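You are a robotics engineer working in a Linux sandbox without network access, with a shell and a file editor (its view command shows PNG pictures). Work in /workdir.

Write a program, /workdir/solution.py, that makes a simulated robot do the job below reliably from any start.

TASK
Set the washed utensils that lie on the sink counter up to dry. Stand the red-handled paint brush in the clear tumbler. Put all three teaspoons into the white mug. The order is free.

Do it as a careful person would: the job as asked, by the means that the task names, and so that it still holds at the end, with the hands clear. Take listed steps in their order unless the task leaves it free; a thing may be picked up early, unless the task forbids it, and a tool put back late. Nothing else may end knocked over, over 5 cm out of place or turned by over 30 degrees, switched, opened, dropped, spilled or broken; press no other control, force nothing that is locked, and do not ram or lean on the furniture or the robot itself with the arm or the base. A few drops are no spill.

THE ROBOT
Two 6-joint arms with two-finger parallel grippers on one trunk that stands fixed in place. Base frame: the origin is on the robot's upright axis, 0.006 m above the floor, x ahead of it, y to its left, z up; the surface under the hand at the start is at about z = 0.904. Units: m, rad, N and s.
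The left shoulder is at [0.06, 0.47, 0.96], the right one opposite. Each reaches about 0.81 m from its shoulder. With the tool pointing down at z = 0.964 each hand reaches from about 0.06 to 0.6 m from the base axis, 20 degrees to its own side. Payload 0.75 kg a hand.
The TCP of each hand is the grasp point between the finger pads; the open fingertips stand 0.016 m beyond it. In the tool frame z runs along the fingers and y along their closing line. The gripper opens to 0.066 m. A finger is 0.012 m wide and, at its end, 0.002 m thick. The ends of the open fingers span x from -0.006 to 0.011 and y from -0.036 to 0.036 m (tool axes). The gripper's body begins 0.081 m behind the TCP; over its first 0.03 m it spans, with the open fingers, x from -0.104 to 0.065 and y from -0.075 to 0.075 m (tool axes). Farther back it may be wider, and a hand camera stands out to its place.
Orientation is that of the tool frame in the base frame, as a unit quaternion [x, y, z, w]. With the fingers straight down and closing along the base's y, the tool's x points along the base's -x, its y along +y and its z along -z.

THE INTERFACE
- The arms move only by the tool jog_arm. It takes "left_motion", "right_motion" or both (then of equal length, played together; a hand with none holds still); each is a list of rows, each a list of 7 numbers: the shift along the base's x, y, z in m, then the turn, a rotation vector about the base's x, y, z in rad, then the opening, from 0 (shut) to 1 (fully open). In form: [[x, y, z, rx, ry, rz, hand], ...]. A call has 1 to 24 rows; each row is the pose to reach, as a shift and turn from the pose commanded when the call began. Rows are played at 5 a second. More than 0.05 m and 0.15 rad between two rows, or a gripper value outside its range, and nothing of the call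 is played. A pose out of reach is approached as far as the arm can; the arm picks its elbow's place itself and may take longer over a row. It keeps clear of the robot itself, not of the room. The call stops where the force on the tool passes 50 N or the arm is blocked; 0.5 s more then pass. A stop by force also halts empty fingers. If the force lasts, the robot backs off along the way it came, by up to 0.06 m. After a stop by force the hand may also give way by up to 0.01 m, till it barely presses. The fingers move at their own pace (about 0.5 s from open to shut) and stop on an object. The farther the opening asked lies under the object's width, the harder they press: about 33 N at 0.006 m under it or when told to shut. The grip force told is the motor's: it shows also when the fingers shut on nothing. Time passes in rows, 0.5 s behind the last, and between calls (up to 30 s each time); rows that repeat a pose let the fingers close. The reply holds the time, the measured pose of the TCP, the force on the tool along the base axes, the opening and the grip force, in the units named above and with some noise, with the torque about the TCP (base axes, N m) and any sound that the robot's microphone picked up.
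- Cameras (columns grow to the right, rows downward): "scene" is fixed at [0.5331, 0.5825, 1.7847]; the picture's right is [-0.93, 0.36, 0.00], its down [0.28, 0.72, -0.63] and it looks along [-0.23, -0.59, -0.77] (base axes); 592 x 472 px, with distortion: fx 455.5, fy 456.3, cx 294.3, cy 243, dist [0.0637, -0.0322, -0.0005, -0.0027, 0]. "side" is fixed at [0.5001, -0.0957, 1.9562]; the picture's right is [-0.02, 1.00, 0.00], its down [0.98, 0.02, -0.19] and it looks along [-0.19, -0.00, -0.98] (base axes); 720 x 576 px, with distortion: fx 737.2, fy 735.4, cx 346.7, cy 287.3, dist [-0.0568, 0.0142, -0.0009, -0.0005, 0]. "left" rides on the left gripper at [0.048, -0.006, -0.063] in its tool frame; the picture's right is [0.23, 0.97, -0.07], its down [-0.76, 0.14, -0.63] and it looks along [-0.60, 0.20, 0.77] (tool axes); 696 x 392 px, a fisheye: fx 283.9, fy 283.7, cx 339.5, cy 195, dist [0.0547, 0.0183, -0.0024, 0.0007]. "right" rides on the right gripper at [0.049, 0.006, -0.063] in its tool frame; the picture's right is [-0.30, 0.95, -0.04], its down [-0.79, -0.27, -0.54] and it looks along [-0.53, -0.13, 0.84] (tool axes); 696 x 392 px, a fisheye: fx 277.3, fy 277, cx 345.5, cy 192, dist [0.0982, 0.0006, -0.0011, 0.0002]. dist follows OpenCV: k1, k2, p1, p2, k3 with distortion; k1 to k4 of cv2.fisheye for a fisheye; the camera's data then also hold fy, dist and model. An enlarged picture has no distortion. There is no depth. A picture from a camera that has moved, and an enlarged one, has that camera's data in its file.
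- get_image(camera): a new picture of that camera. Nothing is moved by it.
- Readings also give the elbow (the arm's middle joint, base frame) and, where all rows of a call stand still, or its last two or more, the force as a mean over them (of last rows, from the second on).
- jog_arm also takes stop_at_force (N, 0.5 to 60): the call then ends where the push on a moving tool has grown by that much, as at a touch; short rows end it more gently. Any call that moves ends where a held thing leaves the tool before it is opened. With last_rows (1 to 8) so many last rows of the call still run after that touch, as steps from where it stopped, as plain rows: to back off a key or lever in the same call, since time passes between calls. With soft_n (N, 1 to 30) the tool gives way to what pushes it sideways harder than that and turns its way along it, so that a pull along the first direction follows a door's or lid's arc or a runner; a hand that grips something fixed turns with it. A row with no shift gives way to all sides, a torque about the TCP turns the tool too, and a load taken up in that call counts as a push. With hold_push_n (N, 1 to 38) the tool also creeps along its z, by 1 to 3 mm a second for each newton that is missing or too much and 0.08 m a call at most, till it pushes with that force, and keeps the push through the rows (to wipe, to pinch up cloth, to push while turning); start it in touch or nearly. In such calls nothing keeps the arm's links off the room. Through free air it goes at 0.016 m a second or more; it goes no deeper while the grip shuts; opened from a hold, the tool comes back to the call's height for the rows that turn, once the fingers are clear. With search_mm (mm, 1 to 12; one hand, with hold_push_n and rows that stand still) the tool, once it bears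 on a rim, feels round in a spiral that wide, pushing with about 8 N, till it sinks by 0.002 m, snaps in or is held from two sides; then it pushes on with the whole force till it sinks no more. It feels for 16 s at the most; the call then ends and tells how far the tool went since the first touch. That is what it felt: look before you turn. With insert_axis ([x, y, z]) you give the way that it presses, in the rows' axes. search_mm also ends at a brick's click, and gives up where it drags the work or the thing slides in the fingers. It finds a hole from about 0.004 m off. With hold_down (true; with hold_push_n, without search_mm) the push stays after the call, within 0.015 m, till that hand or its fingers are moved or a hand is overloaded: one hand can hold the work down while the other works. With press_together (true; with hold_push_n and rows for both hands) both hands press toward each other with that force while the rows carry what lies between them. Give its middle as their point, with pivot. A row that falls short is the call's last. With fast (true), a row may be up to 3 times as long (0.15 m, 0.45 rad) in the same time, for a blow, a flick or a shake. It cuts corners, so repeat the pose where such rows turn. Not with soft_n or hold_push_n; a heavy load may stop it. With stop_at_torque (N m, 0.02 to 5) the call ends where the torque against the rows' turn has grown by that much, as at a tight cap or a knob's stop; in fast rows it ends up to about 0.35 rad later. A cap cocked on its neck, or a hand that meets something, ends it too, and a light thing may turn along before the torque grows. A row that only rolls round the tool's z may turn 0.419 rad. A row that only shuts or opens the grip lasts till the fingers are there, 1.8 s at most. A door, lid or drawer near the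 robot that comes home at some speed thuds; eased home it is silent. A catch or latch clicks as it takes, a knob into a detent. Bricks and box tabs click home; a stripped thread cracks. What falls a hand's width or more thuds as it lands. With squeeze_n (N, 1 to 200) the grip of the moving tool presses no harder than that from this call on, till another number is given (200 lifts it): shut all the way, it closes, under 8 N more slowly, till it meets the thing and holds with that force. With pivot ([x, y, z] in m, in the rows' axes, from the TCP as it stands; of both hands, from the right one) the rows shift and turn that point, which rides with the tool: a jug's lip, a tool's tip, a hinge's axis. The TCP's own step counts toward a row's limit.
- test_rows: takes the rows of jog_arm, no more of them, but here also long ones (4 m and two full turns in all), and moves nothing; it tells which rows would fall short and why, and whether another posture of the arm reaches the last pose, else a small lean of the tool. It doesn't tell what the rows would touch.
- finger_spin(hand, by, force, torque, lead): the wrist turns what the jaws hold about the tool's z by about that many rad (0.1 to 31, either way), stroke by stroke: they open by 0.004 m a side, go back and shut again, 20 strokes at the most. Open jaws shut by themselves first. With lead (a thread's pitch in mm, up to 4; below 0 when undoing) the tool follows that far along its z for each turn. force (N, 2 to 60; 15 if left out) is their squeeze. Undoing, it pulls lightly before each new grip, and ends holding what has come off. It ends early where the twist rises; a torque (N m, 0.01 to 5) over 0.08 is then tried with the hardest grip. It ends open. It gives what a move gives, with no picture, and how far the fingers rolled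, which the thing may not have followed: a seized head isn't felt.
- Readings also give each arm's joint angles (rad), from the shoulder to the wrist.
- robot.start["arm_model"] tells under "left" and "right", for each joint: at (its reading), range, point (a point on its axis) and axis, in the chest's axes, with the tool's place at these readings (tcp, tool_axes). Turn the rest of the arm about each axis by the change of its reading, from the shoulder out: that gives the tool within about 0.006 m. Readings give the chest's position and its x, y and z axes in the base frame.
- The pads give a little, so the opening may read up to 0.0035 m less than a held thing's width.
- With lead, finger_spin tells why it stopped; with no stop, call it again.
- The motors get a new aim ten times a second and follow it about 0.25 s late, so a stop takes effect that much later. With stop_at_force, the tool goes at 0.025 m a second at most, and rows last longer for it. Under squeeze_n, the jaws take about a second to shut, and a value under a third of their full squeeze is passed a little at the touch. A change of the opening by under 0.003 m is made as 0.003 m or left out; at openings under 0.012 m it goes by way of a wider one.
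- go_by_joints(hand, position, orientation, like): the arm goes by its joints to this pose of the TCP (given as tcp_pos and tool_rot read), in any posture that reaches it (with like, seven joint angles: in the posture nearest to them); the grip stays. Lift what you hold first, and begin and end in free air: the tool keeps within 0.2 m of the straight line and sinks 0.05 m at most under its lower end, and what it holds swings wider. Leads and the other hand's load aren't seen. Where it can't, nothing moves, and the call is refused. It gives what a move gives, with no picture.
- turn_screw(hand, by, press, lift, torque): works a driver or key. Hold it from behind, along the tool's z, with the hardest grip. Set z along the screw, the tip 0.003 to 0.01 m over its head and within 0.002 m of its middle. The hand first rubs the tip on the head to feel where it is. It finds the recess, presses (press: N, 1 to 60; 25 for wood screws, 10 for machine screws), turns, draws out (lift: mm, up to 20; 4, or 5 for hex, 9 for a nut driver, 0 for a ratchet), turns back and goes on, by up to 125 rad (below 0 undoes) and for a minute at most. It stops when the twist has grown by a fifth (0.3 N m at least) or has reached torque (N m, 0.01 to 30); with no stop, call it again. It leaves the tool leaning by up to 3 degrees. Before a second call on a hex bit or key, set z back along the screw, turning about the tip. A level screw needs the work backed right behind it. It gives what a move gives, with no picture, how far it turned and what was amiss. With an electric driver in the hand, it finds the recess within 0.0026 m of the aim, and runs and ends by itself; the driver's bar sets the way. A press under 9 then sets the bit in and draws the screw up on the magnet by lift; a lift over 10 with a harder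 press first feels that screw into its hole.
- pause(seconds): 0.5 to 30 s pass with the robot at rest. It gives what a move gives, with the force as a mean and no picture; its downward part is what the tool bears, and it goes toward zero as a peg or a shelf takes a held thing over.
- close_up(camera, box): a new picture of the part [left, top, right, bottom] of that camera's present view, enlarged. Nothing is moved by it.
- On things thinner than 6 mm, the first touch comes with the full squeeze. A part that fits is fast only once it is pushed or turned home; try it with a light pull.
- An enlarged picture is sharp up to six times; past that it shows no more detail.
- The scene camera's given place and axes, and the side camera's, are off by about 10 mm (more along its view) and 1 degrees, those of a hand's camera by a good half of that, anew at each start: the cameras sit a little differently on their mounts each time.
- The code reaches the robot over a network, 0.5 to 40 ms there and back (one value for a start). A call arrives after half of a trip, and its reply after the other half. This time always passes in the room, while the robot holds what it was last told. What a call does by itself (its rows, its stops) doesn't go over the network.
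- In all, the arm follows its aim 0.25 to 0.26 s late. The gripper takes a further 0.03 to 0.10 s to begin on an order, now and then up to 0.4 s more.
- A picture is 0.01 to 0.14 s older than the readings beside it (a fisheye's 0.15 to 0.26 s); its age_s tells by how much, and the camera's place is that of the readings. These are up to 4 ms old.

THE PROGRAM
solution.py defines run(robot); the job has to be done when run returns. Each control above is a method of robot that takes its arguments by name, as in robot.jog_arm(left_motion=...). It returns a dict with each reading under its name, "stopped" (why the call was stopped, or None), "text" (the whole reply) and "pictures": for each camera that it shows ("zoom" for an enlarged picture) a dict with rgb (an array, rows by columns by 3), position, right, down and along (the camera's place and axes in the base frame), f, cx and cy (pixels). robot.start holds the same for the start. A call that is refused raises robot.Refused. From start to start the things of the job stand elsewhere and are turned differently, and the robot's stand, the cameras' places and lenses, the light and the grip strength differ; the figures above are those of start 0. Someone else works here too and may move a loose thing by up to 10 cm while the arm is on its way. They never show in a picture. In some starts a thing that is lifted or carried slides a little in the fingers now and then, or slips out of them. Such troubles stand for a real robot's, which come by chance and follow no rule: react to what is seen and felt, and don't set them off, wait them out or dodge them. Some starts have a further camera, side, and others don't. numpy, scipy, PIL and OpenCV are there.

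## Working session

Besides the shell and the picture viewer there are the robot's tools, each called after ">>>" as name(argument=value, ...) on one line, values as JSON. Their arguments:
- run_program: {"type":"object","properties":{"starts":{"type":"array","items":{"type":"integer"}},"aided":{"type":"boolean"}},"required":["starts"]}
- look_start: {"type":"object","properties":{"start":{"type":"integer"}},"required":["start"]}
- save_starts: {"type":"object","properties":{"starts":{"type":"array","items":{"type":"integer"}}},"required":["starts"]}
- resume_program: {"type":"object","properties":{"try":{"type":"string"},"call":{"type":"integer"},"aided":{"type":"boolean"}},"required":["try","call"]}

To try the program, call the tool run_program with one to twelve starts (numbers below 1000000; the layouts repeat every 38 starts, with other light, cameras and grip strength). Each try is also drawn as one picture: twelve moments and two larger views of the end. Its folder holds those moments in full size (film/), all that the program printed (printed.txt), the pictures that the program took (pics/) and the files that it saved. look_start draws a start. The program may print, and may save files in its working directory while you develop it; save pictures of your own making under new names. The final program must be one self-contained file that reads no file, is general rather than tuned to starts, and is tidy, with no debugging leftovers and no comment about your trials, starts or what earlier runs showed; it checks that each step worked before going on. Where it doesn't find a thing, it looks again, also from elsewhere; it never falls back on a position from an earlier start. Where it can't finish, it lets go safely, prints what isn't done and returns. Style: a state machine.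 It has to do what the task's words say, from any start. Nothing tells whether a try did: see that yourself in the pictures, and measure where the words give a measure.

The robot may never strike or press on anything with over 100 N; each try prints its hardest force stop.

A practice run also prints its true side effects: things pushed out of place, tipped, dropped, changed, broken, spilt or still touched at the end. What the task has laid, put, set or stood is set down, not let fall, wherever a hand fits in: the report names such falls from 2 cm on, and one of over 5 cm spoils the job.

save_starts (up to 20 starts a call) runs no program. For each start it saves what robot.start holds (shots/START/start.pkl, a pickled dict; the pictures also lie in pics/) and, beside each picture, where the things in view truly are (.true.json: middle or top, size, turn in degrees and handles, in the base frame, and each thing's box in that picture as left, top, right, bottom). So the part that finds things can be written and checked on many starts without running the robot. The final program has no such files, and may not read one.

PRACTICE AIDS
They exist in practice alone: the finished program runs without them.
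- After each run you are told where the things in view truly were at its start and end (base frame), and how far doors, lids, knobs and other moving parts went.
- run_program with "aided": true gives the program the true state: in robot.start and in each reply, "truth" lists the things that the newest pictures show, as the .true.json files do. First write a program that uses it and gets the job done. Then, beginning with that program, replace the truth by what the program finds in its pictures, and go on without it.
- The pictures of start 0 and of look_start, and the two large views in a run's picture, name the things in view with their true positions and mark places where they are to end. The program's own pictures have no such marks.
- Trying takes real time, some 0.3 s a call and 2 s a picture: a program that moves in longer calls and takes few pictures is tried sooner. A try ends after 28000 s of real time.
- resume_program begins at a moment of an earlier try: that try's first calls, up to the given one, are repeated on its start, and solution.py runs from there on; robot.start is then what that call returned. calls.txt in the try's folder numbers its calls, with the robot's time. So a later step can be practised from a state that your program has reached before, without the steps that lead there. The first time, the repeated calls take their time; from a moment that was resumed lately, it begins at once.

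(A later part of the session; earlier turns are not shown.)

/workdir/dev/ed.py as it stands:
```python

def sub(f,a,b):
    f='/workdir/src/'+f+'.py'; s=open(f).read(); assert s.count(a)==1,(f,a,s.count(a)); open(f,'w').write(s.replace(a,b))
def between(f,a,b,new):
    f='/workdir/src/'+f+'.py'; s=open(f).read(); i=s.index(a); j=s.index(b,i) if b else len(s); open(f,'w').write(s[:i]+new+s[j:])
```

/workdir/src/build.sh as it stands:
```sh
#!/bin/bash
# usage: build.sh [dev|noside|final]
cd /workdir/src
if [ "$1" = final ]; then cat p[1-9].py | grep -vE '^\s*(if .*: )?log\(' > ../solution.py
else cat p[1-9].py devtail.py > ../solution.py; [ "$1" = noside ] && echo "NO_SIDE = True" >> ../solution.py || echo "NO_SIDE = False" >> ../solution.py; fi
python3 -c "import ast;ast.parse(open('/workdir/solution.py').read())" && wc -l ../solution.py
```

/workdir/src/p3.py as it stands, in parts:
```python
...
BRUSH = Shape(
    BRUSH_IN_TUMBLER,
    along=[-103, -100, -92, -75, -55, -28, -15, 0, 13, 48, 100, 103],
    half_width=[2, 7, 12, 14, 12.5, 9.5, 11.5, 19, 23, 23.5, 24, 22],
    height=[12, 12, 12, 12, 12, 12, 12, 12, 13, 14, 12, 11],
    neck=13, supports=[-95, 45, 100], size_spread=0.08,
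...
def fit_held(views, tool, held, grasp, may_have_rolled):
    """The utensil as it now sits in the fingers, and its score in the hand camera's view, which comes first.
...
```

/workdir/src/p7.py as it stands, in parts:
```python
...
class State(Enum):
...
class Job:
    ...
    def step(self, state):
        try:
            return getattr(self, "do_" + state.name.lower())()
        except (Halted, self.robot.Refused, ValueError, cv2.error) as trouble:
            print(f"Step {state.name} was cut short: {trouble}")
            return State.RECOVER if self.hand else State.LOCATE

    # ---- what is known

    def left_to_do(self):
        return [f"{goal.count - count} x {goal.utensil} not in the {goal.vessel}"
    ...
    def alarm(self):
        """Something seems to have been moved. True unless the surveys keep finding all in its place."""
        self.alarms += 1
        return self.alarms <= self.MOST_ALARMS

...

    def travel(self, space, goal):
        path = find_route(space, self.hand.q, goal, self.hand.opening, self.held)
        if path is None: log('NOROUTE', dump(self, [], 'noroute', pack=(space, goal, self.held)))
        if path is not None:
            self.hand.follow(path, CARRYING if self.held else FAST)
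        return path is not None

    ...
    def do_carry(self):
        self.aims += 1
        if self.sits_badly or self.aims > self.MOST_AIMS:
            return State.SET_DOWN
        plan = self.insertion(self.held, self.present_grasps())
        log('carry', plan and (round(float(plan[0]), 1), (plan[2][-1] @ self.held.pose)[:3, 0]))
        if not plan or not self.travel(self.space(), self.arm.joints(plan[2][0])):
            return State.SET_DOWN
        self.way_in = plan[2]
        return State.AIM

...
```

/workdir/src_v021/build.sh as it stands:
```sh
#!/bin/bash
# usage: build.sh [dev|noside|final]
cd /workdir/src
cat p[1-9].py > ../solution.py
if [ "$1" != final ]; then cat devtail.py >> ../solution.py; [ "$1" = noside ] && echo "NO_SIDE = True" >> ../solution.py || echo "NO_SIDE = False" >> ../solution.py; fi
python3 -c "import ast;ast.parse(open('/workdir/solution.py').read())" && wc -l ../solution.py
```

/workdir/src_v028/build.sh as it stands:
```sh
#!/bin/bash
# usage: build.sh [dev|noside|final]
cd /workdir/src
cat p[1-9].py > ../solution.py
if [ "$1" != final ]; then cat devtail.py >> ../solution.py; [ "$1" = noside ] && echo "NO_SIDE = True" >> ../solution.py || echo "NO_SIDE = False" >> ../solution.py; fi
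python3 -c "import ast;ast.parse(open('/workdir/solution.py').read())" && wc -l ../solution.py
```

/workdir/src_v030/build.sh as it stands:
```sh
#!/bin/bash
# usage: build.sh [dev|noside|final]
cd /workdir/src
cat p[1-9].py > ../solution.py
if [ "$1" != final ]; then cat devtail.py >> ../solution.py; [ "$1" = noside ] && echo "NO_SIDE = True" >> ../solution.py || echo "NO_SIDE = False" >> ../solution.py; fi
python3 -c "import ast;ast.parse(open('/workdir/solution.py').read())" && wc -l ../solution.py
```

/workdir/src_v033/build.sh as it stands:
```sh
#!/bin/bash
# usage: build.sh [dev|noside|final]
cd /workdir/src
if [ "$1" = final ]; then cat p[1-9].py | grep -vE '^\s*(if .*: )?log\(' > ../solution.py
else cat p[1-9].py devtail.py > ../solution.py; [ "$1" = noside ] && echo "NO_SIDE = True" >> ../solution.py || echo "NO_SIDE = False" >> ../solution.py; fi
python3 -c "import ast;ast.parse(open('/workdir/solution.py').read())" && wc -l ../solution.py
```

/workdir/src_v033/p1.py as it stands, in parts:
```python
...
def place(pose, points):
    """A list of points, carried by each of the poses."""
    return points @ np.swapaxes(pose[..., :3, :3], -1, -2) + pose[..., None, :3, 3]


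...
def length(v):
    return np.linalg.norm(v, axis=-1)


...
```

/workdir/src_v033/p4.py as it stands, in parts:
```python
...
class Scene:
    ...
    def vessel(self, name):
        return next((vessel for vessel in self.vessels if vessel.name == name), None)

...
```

```bash
cd /workdir/dev && PYTHONPATH=. python3 - <<'E'
from ed import *
sub('p7','''            return State.RECOVER
        return State.RELEASE
''','''            return State.RECOVER
        if self.held.shape is BRUSH and not self.seen_inside(views, vessel.centre + shift, vessel.radius):
            return State.RECOVER
        return State.RELEASE
''')
sub('p7','''    def travel(self, space, goal):''','''    def seen_inside(self, views, centre, radius):
        """Whether the held utensil's lower end shows inside a vessel of glass."""
        seen, score = fit_held(views, self.hand.tool, self.held, self.grasp, False)
        tip = place(self.hand.tool, seen.tip[None])[0]
        log('inside', f'{score:.2f}', ((tip - centre) * 1e3).round())
        return length((tip - centre)[:2]) < radius + 0.008 and (score > 0.3 or not self.alarm())

    def travel(self, space, goal):''')
sub('p7','''        if self.sits_badly or self.aims > self.MOST_AIMS:
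''','''        to_be_moved = not self.direct and self.aims < self.MOST_AIMS - 2
        if to_be_moved or self.sits_badly or self.aims > self.MOST_AIMS:
''')
E
cd /workdir && diff -r src src_v033; sed -n 1,156p src/p6.py
```

```text
diff -r src/p3.py src_v033/p3.py
182,183c182
<     Large slips are believed more for the brush, whose outline is hard to mistake, and less for what
<     has rolled onto its edge and shows little of its outline.
---
>     One that has rolled onto its edge shows little of its outline, so large slips are believed less then.
185c184
<     meant, leeway = np.linalg.inv(grasp.tool), 3 if held.shape is BRUSH else 1
---
>     meant = np.linalg.inv(grasp.tool)
199c198
<         return ((slips / bounds / leeway) ** 2).sum(-1)
---
>         return ((slips / bounds) ** 2).sum(-1)
207c206
<     soft, spread = [view.softened() for view in views], [0.018, 0.001, 0.002 * leeway, 0.3, 0.4, 0.08]
---
>     soft = [view.softened() for view in views]
209,211c208,209
<     turns = [(1.5, 0), (-1.5, 0)] if may_have_rolled else [(0, 0.4), (0, -0.4)] if held.shape is BRUSH else []
<     for roll, pitch in [(0, 0)] + turns:
<         rough, _ = fit_outline(soft, lines, [0, 0, 0, roll, pitch, 0], spread, 200, doubt)
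---
>     for roll in (0, 1.5, -1.5) if may_have_rolled else (0,):
>         rough, _ = fit_outline(soft, lines, [0, 0, 0, roll, 0, 0], [0.018, 0.001, 0.002, 0.3, 0.4, 0.08], 200, doubt)
diff -r src/p7.py src_v033/p7.py
164,170d163
<     def seen_inside(self, views, centre, radius):
<         """Whether the held utensil's lower end shows inside a vessel of glass."""
<         seen, score = fit_held(views, self.hand.tool, self.held, self.grasp, False)
<         tip = place(self.hand.tool, seen.tip[None])[0]
<         log('inside', f'{score:.2f}', ((tip - centre) * 1e3).round())
<         return length((tip - centre)[:2]) < radius + 0.008 and (score > 0.3 or not self.alarm())
< 
276,277c269
<         to_be_moved = not self.direct and self.aims < self.MOST_AIMS - 2
<         if to_be_moved or self.sits_badly or self.aims > self.MOST_AIMS:
---
>         if self.sits_badly or self.aims > self.MOST_AIMS:
311,312d302
<             return State.RECOVER
<         if self.held.shape is BRUSH and not self.seen_inside(views, vessel.centre + shift, vessel.radius):


# ---------------------------------------------------------------- moving and looking

FAST, CARRYING, SLOW, CREEP = 0.2, 0.12, 0.06, 0.025    # speeds of the TCP


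class Halted(Exception):
    """A move was stopped before its end."""


class Hand:
    """Drives one arm along joint paths, making up for its sag and friction."""

    FRICTION = np.array([0.002, 0.016, 0.003, 0.004, 0.004, 0.004])
    ROWS_PER_CALL = 24
    ROW_TIME = 0.2
    LIGHT_SQUEEZE, FIRM_SQUEEZE = 7, 20

    def __init__(self, robot, readings, arm, calibration):
        self.robot, self.readings, self.arm, self.calibration = robot, readings, arm, calibration
        self.command = self.q - calibration.offsets
        self.last_sense, self.last_path = np.zeros(6), self.q[None]
        self.asked_opening, self.squeeze = FULL_OPENING, self.FIRM_SQUEEZE

    @property
    def q(self):
        return self.arm.joints(self.arm.from_base(tool_pose(self.readings, self.arm.side))) + self.calibration.offsets

    @property
    def tool(self):
        return self.arm.tool(self.q)

    @property
    def opening(self):
        return self.readings[self.arm.side + "_opening"]

    def play(self, commands, openings):
        for first in range(0, len(commands), self.ROWS_PER_CALL):
            part = slice(first, first + self.ROWS_PER_CALL)
            origin, tools, lead = self.arm.tool(self.command), self.arm.tool(commands[part]), self.command - self.q
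            turns = Rotation.from_matrix(tools[:, :3, :3] @ origin[:3, :3].T).as_rotvec()
            rows = np.c_[tools[:, :3, 3] - origin[:3, 3], turns, np.clip(openings[part] / FULL_OPENING, 0, 1)]
            self.readings = self.robot.jog_arm(squeeze_n=self.squeeze, **{self.arm.side + "_motion": rows.tolist()})
            self.command, self.asked_opening = commands[part][-1], openings[part][-1]
            if self.readings["stopped"]:
                self.command, self.last_sense = self.q - self.calibration.offsets, np.zeros(6)
                raise Halted(self.readings["stopped"])
            if "out of reach" in self.readings["text"]:
                self.command = self.q + lead
                raise Halted("out of reach")

    def follow(self, path, speed):
        self.last_path = path = subdivide([self.q, *path], 0.005)
        senses = [self.last_sense]
        for change in np.diff(path, axis=0):
            senses.append(np.clip(senses[-1] + change / 0.004, -1, 1))
        commands = self.command + path - path[0] + self.FRICTION * (senses - self.last_sense)
        self.last_sense = senses[-1]
        tools = self.arm.tool(commands)
        turns = Rotation.from_matrix(tools[:, :3, :3])
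        rows = np.r_[0, np.cumsum(np.max([length(np.diff(tools[:, :3, 3], axis=0)) / (speed * self.ROW_TIME),
                                          (turns[1:] * turns[:-1].inv()).magnitude() / 0.135,
                                          np.abs(np.diff(commands, axis=0)).max(1) / 0.15], 0))]
        eased = np.cumsum([0.5] + [1.0] * int(rows[-1]) + [0.5, 0.0])
        commands = np.stack([np.interp(eased / eased[-1] * rows[-1], rows, column) for column in commands.T], -1)
        self.play(commands, np.full(len(commands), self.asked_opening))

    def retrace(self):
        """Goes back a little along the path on which it was stopped."""
        here = np.argmin(length(self.last_path - self.q))
        self.follow(self.last_path[here::-1][:30], SLOW)

    def glide(self, tool, speed, tolerance=np.inf):
        """Goes straight toward a tool pose as far as the arm reaches, and corrects what is beyond the tolerance."""
        for _ in range(2):
            path = straight(self.arm, self.q, tool)
            within_reach = np.cumprod(self.arm.slack(path) > min(self.arm.slack(self.q), -0.06) - 0.02).astype(bool)
            self.follow(path[within_reach], speed)
            if length(self.tool[:3, 3] - tool[:3, 3]) < tolerance:
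                break

    def tip_height(self, tool):
        return place(tool, np.vstack(finger_points(self.opening)))[:, 2].min()

    def touch_down(self, tool):
        """Brings the hand gently to a pose on the counter."""
        self.glide(backed_off(tool, 0.028), SLOW)
        self.glide(backed_off(tool, 0.012), SLOW, 0.005)
        self.glide(tool, CREEP)

    def rest_fingertips(self):
        for _ in range(3):
            height = self.tip_height(self.tool)
            if height > 0.008:
                raise Halted("something lies under the fingers")
            if height > 0.0007:
                self.glide(frame(-(height + 0.0005) * UP) @ self.tool, CREEP)

    def set_fingers(self, opening, steps=1):
        openings = np.linspace(self.opening, opening, steps + 1)[1:]
        self.play(np.tile(self.command, (steps + 1, 1)), np.r_[openings, opening])

    def straddle(self, width):
        """Brings the fingertips close to both sides of the utensil, down on the counter."""
        self.rest_fingertips()
        self.set_fingers(width + 0.007, 2)
        self.rest_fingertips()

    def pinch(self):
        for squeeze in (self.LIGHT_SQUEEZE, self.FIRM_SQUEEZE):
            self.squeeze = squeeze
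            self.set_fingers(0.0)


def hand_picture(robot, side):
    """An enlarged picture of the part of the hand camera's view that lies ahead of the fingers."""
    data = robot.start["pictures"][side]
    box = [data["cx"] - 0.8 * data["f"], 0, data["cx"] + 0.8 * data["f"], data["cy"] + 0.2 * data["f"]]
    return robot.close_up(camera=side, box=[int(v) for v in box])["pictures"]["zoom"]


class Eyes:
    """Takes calibrated views, with the robot's own parts left out."""

    def __init__(self, robot, hand):
        self.robot, self.hand, self.calibration = robot, hand, hand.calibration

    def from_hand(self):
        view = View(self.hand.arm.side, hand_picture(self.robot, self.hand.arm.side))
        self.calibration.enter(view)
        for finger in zip(finger_points(self.hand.opening - 0.003), finger_points(self.hand.opening + 0.004)):
            view.hide(place(self.hand.tool, np.vstack(finger)))
        return view

    def from_room(self, centre, radius):
        """A view of the centre's surroundings from each fixed camera that has them in sight."""
        views = []
        elbow, wrist, tool = self.hand.arm.links(self.hand.q)
        around = centre + np.vstack([radius * CIRCLE, 0.12 * UP, -0.12 * UP])
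        for camera in self.calibration.cameras[1:]:
            whole = View(camera, self.robot.start["pictures"][camera])
            pixels = np.clip(whole.project(around), 0, whole.rgb.shape[1::-1])
            if np.ptp(pixels, axis=0).min() > 30:
                box = [int(v) for v in (*pixels.min(0), *pixels.max(0))]
                view = View(camera, self.robot.close_up(camera=camera, box=box)["pictures"]["zoom"])
                self.calibration.enter(view)
                for part in hand_parts(self.hand.opening):
                    view.hide(place(tool, part))
                for link in ((self.hand.arm.shoulder, elbow), (elbow, wrist)):
                    view.hide(np.vstack([joint + box_points(*[(-35, 35)] * 3) for joint in link]))
                views.append(view)
        return views

    def from_all(self, centre, radius=0.15):
        return [self.from_hand()] + self.from_room(centre, radius)
```

```bash
cd /workdir && cp solution.py /workdir/src_v033/solution_final.py && bash src/build.sh final && rm -rf src_v035 && cp -r src src_v035 && grep -nE 'log\(|dump\(|desc\(|truth|pickle|open\(' solution.py | head; awk 'length>120' solution.py | head; python3 -m pyflakes solution.py 2>&1 | head -5; md5sum solution.py
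```

```text
1762 ../solution.py
847:        shade = blur(self.mosaic([np.log(view.rgb + np.float32(20)).mean(2) for view in views], 0.0), 1.5)
917:        white = min(np.log(np.median(wall)) + 1.2, 0.6) if wall else -0.3
python3.13: No module named pyflakes
c77e5fc3e6793e2b62d2e2d163a81e94  solution.py
```

>>> run_program(starts=[182587,752121,730986,5350,743259,421888,83341,387100,443623])

```text
start 182587: the program ran to its end; ended at 506 s after 303 calls; force stops 0; side effects: none; picture: runs/036_start182587/film.png
truly, at the start (base frame, m): teaspoon middle [0.362, -0.262, 0.924], turned -101.0 degrees; transfer-wrapped mug middle [0.457, 0.004, 0.964], turned 168.0 degrees; teaspoon middle [0.512, -0.168, 0.924], turned 92.0 degrees; teaspoon middle [0.348, -0.066, 0.924], turned -68.0 degrees; paint brush middle [0.588, -0.201, 0.925], turned 75.0 degrees; tumbler middle [0.494, -0.294, 0.962], turned -5.0 degrees; tall steel canister lid middle [0.658, -0.383, 1.197], turned 160.0 degrees; tap spout middle [0.672, 0.6, 1.19], turned to 0.0 degrees (shut 0.0, open 60.0); tall steel canister middle [0.658, -0.383, 1.062], turned 160.0 degrees; paper towel roll middle [0.506, -0.622, 1.347], turned -174.0 degrees
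truly, at the end (base frame, m): teaspoon middle [0.478, 0.004, 0.979], turned -126.0 degrees; transfer-wrapped mug middle [0.454, 0.004, 0.964], turned 167.0 degrees; teaspoon middle [0.475, 0.007, 0.983], turned 180.0 degrees; teaspoon middle [0.489, -0.006, 0.984], turned 137.0 degrees; paint brush middle [0.524, -0.273, 1.019], turned 37.0 degrees; tumbler middle [0.495, -0.292, 0.962], turned -5.0 degrees; tall steel canister lid middle [0.658, -0.383, 1.197], turned 160.0 degrees; tall steel canister middle [0.658, -0.383, 1.062], turned 160.0 degrees; tap spout middle [0.672, 0.6, 1.19], turned to 0.0 degrees (shut 0.0, open 60.0); paper towel roll middle [0.506, -0.622, 1.347], turned -174.0 degrees
truly, parts that move: tap spout turns from 0 (shut) to 60 (open) degrees: 0 at the start, 0 to 0 on the way, 0 at the end; spoon drawer slides from 0 (shut) to 351 (open) mm: 0 at the start, 0 to 0 on the way, 0 at the end; microwave door turns from 0 (shut) to 100 (open) degrees: 0 at the start, 0 to 0 on the way, 0 at the end; little fan switch turns from -22 (shut) to 22 (open) degrees: -22 at the start, -22 to -22 on the way, -22 at the end; microwave turntable turns from 0 (shut) to 90 (open) degrees: 0 at the start, 0 to 0 on the way, 0 at the end
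Step CARRY was cut short: stopped in row 5 (right hand): the held thing left the tool; the commanded pose is now the measured one
Done.

start 752121: the program ran to its end; ended at 424 s after 252 calls; force stops 0; side effects: none; picture: runs/036_start752121/film.png
truly, at the start (base frame, m): teaspoon middle [0.338, -0.09, 0.924], turned -101.0 degrees; transfer-wrapped mug middle [0.456, -0.319, 0.964], turned 165.0 degrees; teaspoon middle [0.516, -0.163, 0.924], turned 96.0 degrees; teaspoon middle [0.571, -0.241, 0.924], turned -73.0 degrees; paint brush middle [0.436, -0.147, 0.925], turned -78.0 degrees; tumbler middle [0.527, 0.002, 0.962], turned -172.0 degrees; tall steel canister lid middle [0.623, -0.428, 1.201], turned 149.0 degrees; paper towel roll middle [0.421, -0.611, 1.35], turned 176.0 degrees; tall steel canister middle [0.623, -0.428, 1.064], turned 149.0 degrees; microwave door middle [0.346, -0.725, 1.068], turned to 0.0 degrees (shut 0.0, open 100.0)
truly, at the end (base frame, m): teaspoon middle [0.47, -0.337, 0.981], turned 126.0 degrees; transfer-wrapped mug middle [0.457, -0.318, 0.964], turned 165.0 degrees; teaspoon middle [0.472, -0.33, 0.979], turned 84.0 degrees; teaspoon middle [0.481, -0.32, 0.979], turned -133.0 degrees; paint brush middle [0.552, 0.03, 1.018], turned 50.0 degrees; tumbler middle [0.528, 0.005, 0.962], turned -172.0 degrees; tall steel canister lid middle [0.623, -0.428, 1.201], turned 149.0 degrees; paper towel roll middle [0.421, -0.611, 1.35], turned 176.0 degrees; tall steel canister middle [0.623, -0.428, 1.064], turned 149.0 degrees
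truly, parts that move: microwave door turns from 0 (shut) to 100 (open) degrees: 0 at the start, 0 to 0 on the way, 0 at the end; spoon drawer slides from 0 (shut) to 351 (open) mm: 52.9 at the start, 52.9 to 52.9 on the way, 52.9 at the end; microwave turntable turns from 0 (shut) to 90 (open) degrees: 0 at the start, 0 to 0 on the way, 0 at the end
Done.

start 730986: the program ran to its end; ended at 462 s after 271 calls; force stops 0; side effects: none; picture: runs/036_start730986/film.png
truly, at the start (base frame, m): teaspoon middle [0.42, -0.168, 0.926], turned -74.0 degrees; transfer-wrapped mug middle [0.465, 0.059, 0.966], turned -152.0 degrees; teaspoon middle [0.48, -0.137, 0.926], turned -79.0 degrees; teaspoon middle [0.57, -0.099, 0.926], turned -110.0 degrees; paint brush middle [0.307, -0.173, 0.927], turned -88.0 degrees; tumbler middle [0.427, -0.328, 0.962], turned 112.0 degrees; tall steel canister lid middle [0.593, -0.423, 1.204], turned -134.0 degrees; tall steel canister middle [0.593, -0.423, 1.067], turned -134.0 degrees; paper towel roll middle [0.413, -0.587, 1.36], turned 180.0 degrees; microwave door middle [0.346, -0.706, 1.07], turned to 0.0 degrees (shut 0.0, open 100.0); tap spout middle [0.714, 0.609, 1.192], turned to 0.0 degrees (shut 0.0, open 60.0); chalkboard sign middle [0.706, -0.207, 1.082], turned 169.0 degrees
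truly, at the end (base frame, m): teaspoon middle [0.492, 0.076, 0.984], turned -124.0 degrees; transfer-wrapped mug middle [0.465, 0.059, 0.966], turned -152.0 degrees; teaspoon middle [0.481, 0.078, 0.982], turned -133.0 degrees; teaspoon middle [0.482, 0.072, 0.982], turned -118.0 degrees; paint brush middle [0.46, -0.32, 1.016], turned 13.0 degrees; tumbler middle [0.427, -0.328, 0.962], turned 112.0 degrees; tall steel canister lid middle [0.593, -0.423, 1.204], turned -134.0 degrees; tall steel canister middle [0.593, -0.423, 1.067], turned -134.0 degrees; paper towel roll middle [0.413, -0.587, 1.36], turned 180.0 degrees; microwave door middle [0.346, -0.706, 1.07], turned to 0.0 degrees (shut 0.0, open 100.0); tap spout middle [0.714, 0.609, 1.192], turned to 0.0 degrees (shut 0.0, open 60.0); chalkboard sign middle [0.706, -0.207, 1.082], turned 169.0 degrees
truly, parts that move: microwave door turns from 0 (shut) to 100 (open) degrees: 0 at the start, 0 to 0 on the way, 0 at the end; tap spout turns from 0 (shut) to 60 (open) degrees: 0 at the start, 0 to 0 on the way, 0 at the end; spoon drawer slides from 0 (shut) to 351 (open) mm: 0 at the start, 0 to 0 on the way, 0 at the end
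Done.

start 5350: the program ran to its end; ended at 361 s after 223 calls; force stops 0; side effects: none; picture: runs/036_start5350/film.png
truly, at the start (base frame, m): teaspoon middle [0.474, -0.09, 0.917], turned 70.0 degrees; transfer-wrapped mug middle [0.575, 0.059, 0.957], turned 48.0 degrees; teaspoon middle [0.569, -0.184, 0.917], turned -77.0 degrees; teaspoon middle [0.632, -0.185, 0.917], turned -59.0 degrees; paint brush middle [0.408, -0.12, 0.918], turned 82.0 degrees; tumbler middle [0.417, -0.359, 0.956], turned 179.0 degrees; tall steel canister lid middle [0.644, -0.46, 1.182], turned 126.0 degrees
truly, at the end (base frame, m): teaspoon middle [0.574, 0.051, 0.974], turned -163.0 degrees; transfer-wrapped mug middle [0.574, 0.058, 0.957], turned 48.0 degrees; teaspoon middle [0.564, 0.056, 0.973], turned -145.0 degrees; teaspoon middle [0.56, 0.053, 0.972], turned -112.0 degrees; paint brush middle [0.452, -0.358, 1.014], turned 0.0 degrees; tumbler middle [0.417, -0.359, 0.956], turned 179.0 degrees; tall steel canister lid middle [0.644, -0.46, 1.182], turned 126.0 degrees; paper towel roll middle [0.459, -0.614, 1.335], turned 174.0 degrees
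truly, parts that move: spoon drawer slides from 0 (shut) to 351 (open) mm: 0 at the start, 0 to 0 on the way, 0 at the end; microwave door turns from 0 (shut) to 100 (open) degrees: 0 at the start, 0 to 0 on the way, 0 at the end; microwave turntable turns from 0 (shut) to 90 (open) degrees: 0 at the start, 0 to 0 on the way, 0 at the end
Done.

start 743259: the program ran to its end; ended at 1218 s after 683 calls; force stops 0; side effects: none; picture: runs/036_start743259/film.png
truly, at the start (base frame, m): teaspoon middle [0.477, -0.097, 0.92], turned -79.0 degrees; transfer-wrapped mug middle [0.409, -0.332, 0.96], turned -161.0 degrees; teaspoon middle [0.545, -0.147, 0.92], turned -83.0 degrees; teaspoon middle [0.619, -0.181, 0.92], turned -89.0 degrees; paint brush middle [0.411, -0.137, 0.921], turned -92.0 degrees; tumbler middle [0.531, 0.093, 0.958], turned -127.0 degrees; tall steel canister lid middle [0.641, -0.361, 1.18], turned -133.0 degrees; tall steel canister middle [0.641, -0.361, 1.051], turned -133.0 degrees; paper towel roll middle [0.482, -0.569, 1.337], turned 179.0 degrees
truly, at the end (base frame, m): teaspoon middle [0.425, -0.305, 0.981], turned -71.0 degrees; transfer-wrapped mug middle [0.412, -0.33, 0.96], turned -161.0 degrees; teaspoon middle [0.433, -0.319, 0.976], turned -141.0 degrees; teaspoon middle [0.437, -0.322, 0.975], turned -138.0 degrees; paint brush middle [0.564, 0.079, 1.016], turned -23.0 degrees; tumbler middle [0.531, 0.093, 0.958], turned -127.0 degrees; tall steel canister lid middle [0.641, -0.361, 1.18], turned -133.0 degrees; tall steel canister middle [0.641, -0.361, 1.051], turned -133.0 degrees; paper towel roll middle [0.482, -0.569, 1.337], turned 179.0 degrees
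truly, parts that move: spoon drawer slides from 0 (shut) to 351 (open) mm: 0 at the start, 0 to 0 on the way, 0 at the end; microwave door turns from 0 (shut) to 100 (open) degrees: 0 at the start, 0 to 0 on the way, 0 at the end; microwave turntable turns from 0 (shut) to 90 (open) degrees: 0 at the start, 0 to 0 on the way, 0 at the end
Step GRASP was cut short: stopped in row 6 (right hand): the held thing left the tool; the commanded pose is now the measured one
Step GRASP was cut short: stopped in row 7 (right hand): the held thing left the tool; the commanded pose is now the measured one
Step CARRY was cut short: stopped in row 8 (right hand): the held thing left the tool; the commanded pose is now the measured one
Step GRASP was cut short: stopped in row 7 (right hand): the held thing left the tool; the commanded pose is now the measured one
Step CARRY was cut short: stopped in row 7 (right hand): the held thing left the tool; the commanded pose is now the measured one
Done.

start 421888: the program ran to its end; ended at 492 s after 281 calls; force stops 0; side effects: none; picture: runs/036_start421888/film.png
truly, at the start (base frame, m): teaspoon middle [0.435, -0.225, 0.926], turned 92.0 degrees; transfer-wrapped mug middle [0.474, -0.374, 0.966], turned -113.0 degrees; teaspoon middle [0.477, -0.192, 0.926], turned -80.0 degrees; teaspoon middle [0.559, -0.208, 0.926], turned 81.0 degrees; paint brush middle [0.356, -0.22, 0.927], turned -90.0 degrees; tumbler middle [0.509, 0.031, 0.963], turned 47.0 degrees; tall steel canister lid middle [0.64, -0.443, 1.194], turned 159.0 degrees; tall steel canister middle [0.64, -0.443, 1.061], turned 159.0 degrees; paper towel roll middle [0.414, -0.636, 1.36], turned 177.0 degrees; chalkboard sign middle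 [0.724, -0.202, 1.068], turned -174.0 degrees
truly, at the end (base frame, m): teaspoon middle [0.489, -0.367, 0.981], turned 178.0 degrees; transfer-wrapped mug middle [0.474, -0.374, 0.966], turned -113.0 degrees; teaspoon middle [0.484, -0.365, 0.981], turned 92.0 degrees; teaspoon middle [0.486, -0.36, 0.981], turned 118.0 degrees; paint brush middle [0.516, 0.066, 1.02], turned 76.0 degrees; tumbler middle [0.509, 0.032, 0.963], turned 46.0 degrees; tall steel canister lid middle [0.64, -0.443, 1.194], turned 159.0 degrees; tall steel canister middle [0.64, -0.443, 1.061], turned 159.0 degrees; paper towel roll middle [0.414, -0.636, 1.36], turned 177.0 degrees; chalkboard sign middle [0.724, -0.202, 1.068], turned -174.0 degrees
truly, parts that move: spoon drawer slides from 0 (shut) to 351 (open) mm: 61.5 at the start, 61.5 to 61.5 on the way, 61.5 at the end; microwave door turns from 0 (shut) to 100 (open) degrees: 0 at the start, 0 to 0 on the way, 0 at the end
Done.

start 83341: the program ran to its end; ended at 717 s after 444 calls; force stops 0; side effects: none; picture: runs/036_start83341/film.png
truly, at the start (base frame, m): teaspoon middle [0.533, -0.171, 0.921], turned -67.0 degrees; transfer-wrapped mug middle [0.572, 0.0, 0.961], turned -94.0 degrees; teaspoon middle [0.599, -0.147, 0.921], turned -91.0 degrees; teaspoon middle [0.427, -0.127, 0.921], turned 108.0 degrees; paint brush middle [0.691, -0.187, 0.922], turned 108.0 degrees; tumbler middle [0.554, -0.357, 0.956], turned -105.0 degrees; tall steel canister lid middle [0.733, -0.402, 1.193], turned -134.0 degrees
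truly, at the end (base frame, m): teaspoon middle [0.579, 0.026, 0.977], turned -116.0 degrees; transfer-wrapped mug middle [0.572, 0.001, 0.961], turned -94.0 degrees; teaspoon middle [0.581, 0.017, 0.976], turned -162.0 degrees; teaspoon middle [0.582, 0.032, 0.978], turned -174.0 degrees; paint brush middle [0.584, -0.349, 1.011], turned 21.0 degrees; tumbler middle [0.553, -0.361, 0.956], turned -105.0 degrees; tall steel canister lid middle [0.733, -0.402, 1.193], turned -134.0 degrees
truly, parts that move: spoon drawer slides from 0 (shut) to 351 (open) mm: 0 at the start, 0 to 0 on the way, 0 at the end; microwave door turns from 0 (shut) to 100 (open) degrees: 0 at the start, 0 to 0 on the way, 0 at the end; microwave time dial turns from 0 (shut) to 330 (open) degrees: 0 at the start, 0 to 0 on the way, 0 at the end; microwave turntable turns from 0 (shut) to 90 (open) degrees: 0 at the start, 0 to 0 on the way, 0 at the end
Step CARRY was cut short: stopped in row 10 (right hand): the held thing left the tool; the commanded pose is now the measured one
Step SET_DOWN was cut short: stopped in row 7 (right hand): the held thing left the tool; the commanded pose is now the measured one
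Done.

start 387100: the program ran to its end; ended at 416 s after 245 calls; force stops 0; side effects: none; picture: runs/036_start387100/film.png
truly, at the start (base frame, m): teaspoon middle [0.475, -0.168, 0.919], turned -122.0 degrees; transfer-wrapped mug middle [0.494, 0.042, 0.959], turned 61.0 degrees; teaspoon middle [0.531, -0.202, 0.919], turned -96.0 degrees; teaspoon middle [0.605, -0.168, 0.919], turned 94.0 degrees; paint brush middle [0.343, -0.145, 0.92], turned -85.0 degrees; tumbler middle [0.508, -0.323, 0.956], turned 41.0 degrees; paper towel roll middle [0.404, -0.594, 1.351], turned 174.0 degrees
truly, at the end (base frame, m): teaspoon middle [0.501, 0.025, 0.976], turned -129.0 degrees; transfer-wrapped mug middle [0.494, 0.042, 0.959], turned 61.0 degrees; teaspoon middle [0.494, 0.029, 0.974], turned 165.0 degrees; teaspoon middle [0.488, 0.03, 0.975], turned -123.0 degrees; paint brush middle [0.542, -0.317, 1.013], turned 11.0 degrees; tumbler middle [0.508, -0.323, 0.956], turned 41.0 degrees; paper towel roll middle [0.404, -0.594, 1.351], turned 174.0 degrees
truly, parts that move: spoon drawer slides from 0 (shut) to 351 (open) mm: 26.2 at the start, 26.2 to 26.2 on the way, 26.2 at the end; microwave door turns from 0 (shut) to 100 (open) degrees: 0 at the start, 0 to 0 on the way, 0 at the end; microwave turntable turns from 0 (shut) to 90 (open) degrees: 0 at the start, 0 to 0 on the way, 0 at the end
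Done.

start 443623: the program ran to its end; ended at 406 s after 242 calls; force stops 0; side effects: none; picture: runs/036_start443623/film.png
truly, at the start (base frame, m): teaspoon middle [0.434, -0.091, 0.911], turned 91.0 degrees; transfer-wrapped mug middle [0.435, 0.078, 0.951], turned -44.0 degrees; teaspoon middle [0.505, -0.122, 0.911], turned -87.0 degrees; teaspoon middle [0.573, -0.139, 0.911], turned 107.0 degrees; paint brush middle [0.351, -0.186, 0.913], turned -73.0 degrees; tumbler middle [0.544, -0.265, 0.95], turned 58.0 degrees; tap spout middle [0.68, 0.65, 1.177], turned to 0.0 degrees (shut 0.0, open 60.0); paper towel roll middle [0.467, -0.565, 1.324], turned -176.0 degrees; jar of cloves middle [0.55, 0.081, 0.949], turned -119.0 degrees
truly, at the end (base frame, m): teaspoon middle [0.425, 0.102, 0.967], turned -148.0 degrees; transfer-wrapped mug middle [0.435, 0.078, 0.951], turned -44.0 degrees; teaspoon middle [0.418, 0.1, 0.967], turned -116.0 degrees; teaspoon middle [0.42, 0.095, 0.967], turned -60.0 degrees; paint brush middle [0.576, -0.25, 1.008], turned 24.0 degrees; tumbler middle [0.544, -0.265, 0.95], turned 58.0 degrees; tap spout middle [0.68, 0.65, 1.177], turned to 0.0 degrees (shut 0.0, open 60.0); paper towel roll middle [0.467, -0.565, 1.324], turned -176.0 degrees; jar of cloves middle [0.55, 0.081, 0.949], turned -119.0 degrees
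truly, parts that move: tap spout turns from 0 (shut) to 60 (open) degrees: 0 at the start, 0 to 0 on the way, 0 at the end; spoon drawer slides from 0 (shut) to 351 (open) mm: 0 at the start, 0 to 0 on the way, 0 at the end; microwave door turns from 0 (shut) to 100 (open) degrees: 0 at the start, 0 to 0 on the way, 0 at the end
Done.
```

```bash
cd /workdir/dev && cat ends.py && python3 ends.py 036 && cp /tmp/a.jpg /tmp/ends036.jpg
```

```text
import sys,glob,cv2,numpy as np
ims=[]
for r in sorted(glob.glob(f'/workdir/runs/{sys.argv[1]}_start*')):
    fs=sorted(glob.glob(r+'/film/*')); fs=[f for f in fs if 'end' not in f.split('/')[-1]][:12]
    im=cv2.imread(fs[-1]); h,w=im.shape[:2]
    im=cv2.resize(im[int(.25*h):int(.95*h),int(.08*w):int(.68*w)],(320,300),interpolation=cv2.INTER_AREA)
    cv2.putText(im,r.split('start')[1],(4,16),0,0.55,(0,255,255),2); ims.append(im)
ims+=[ims[0]*0]*(-len(ims)%5)
cv2.imwrite('/tmp/a.jpg',np.vstack([np.hstack(ims[i:i+5]) for i in range(0,len(ims),5)]))
```

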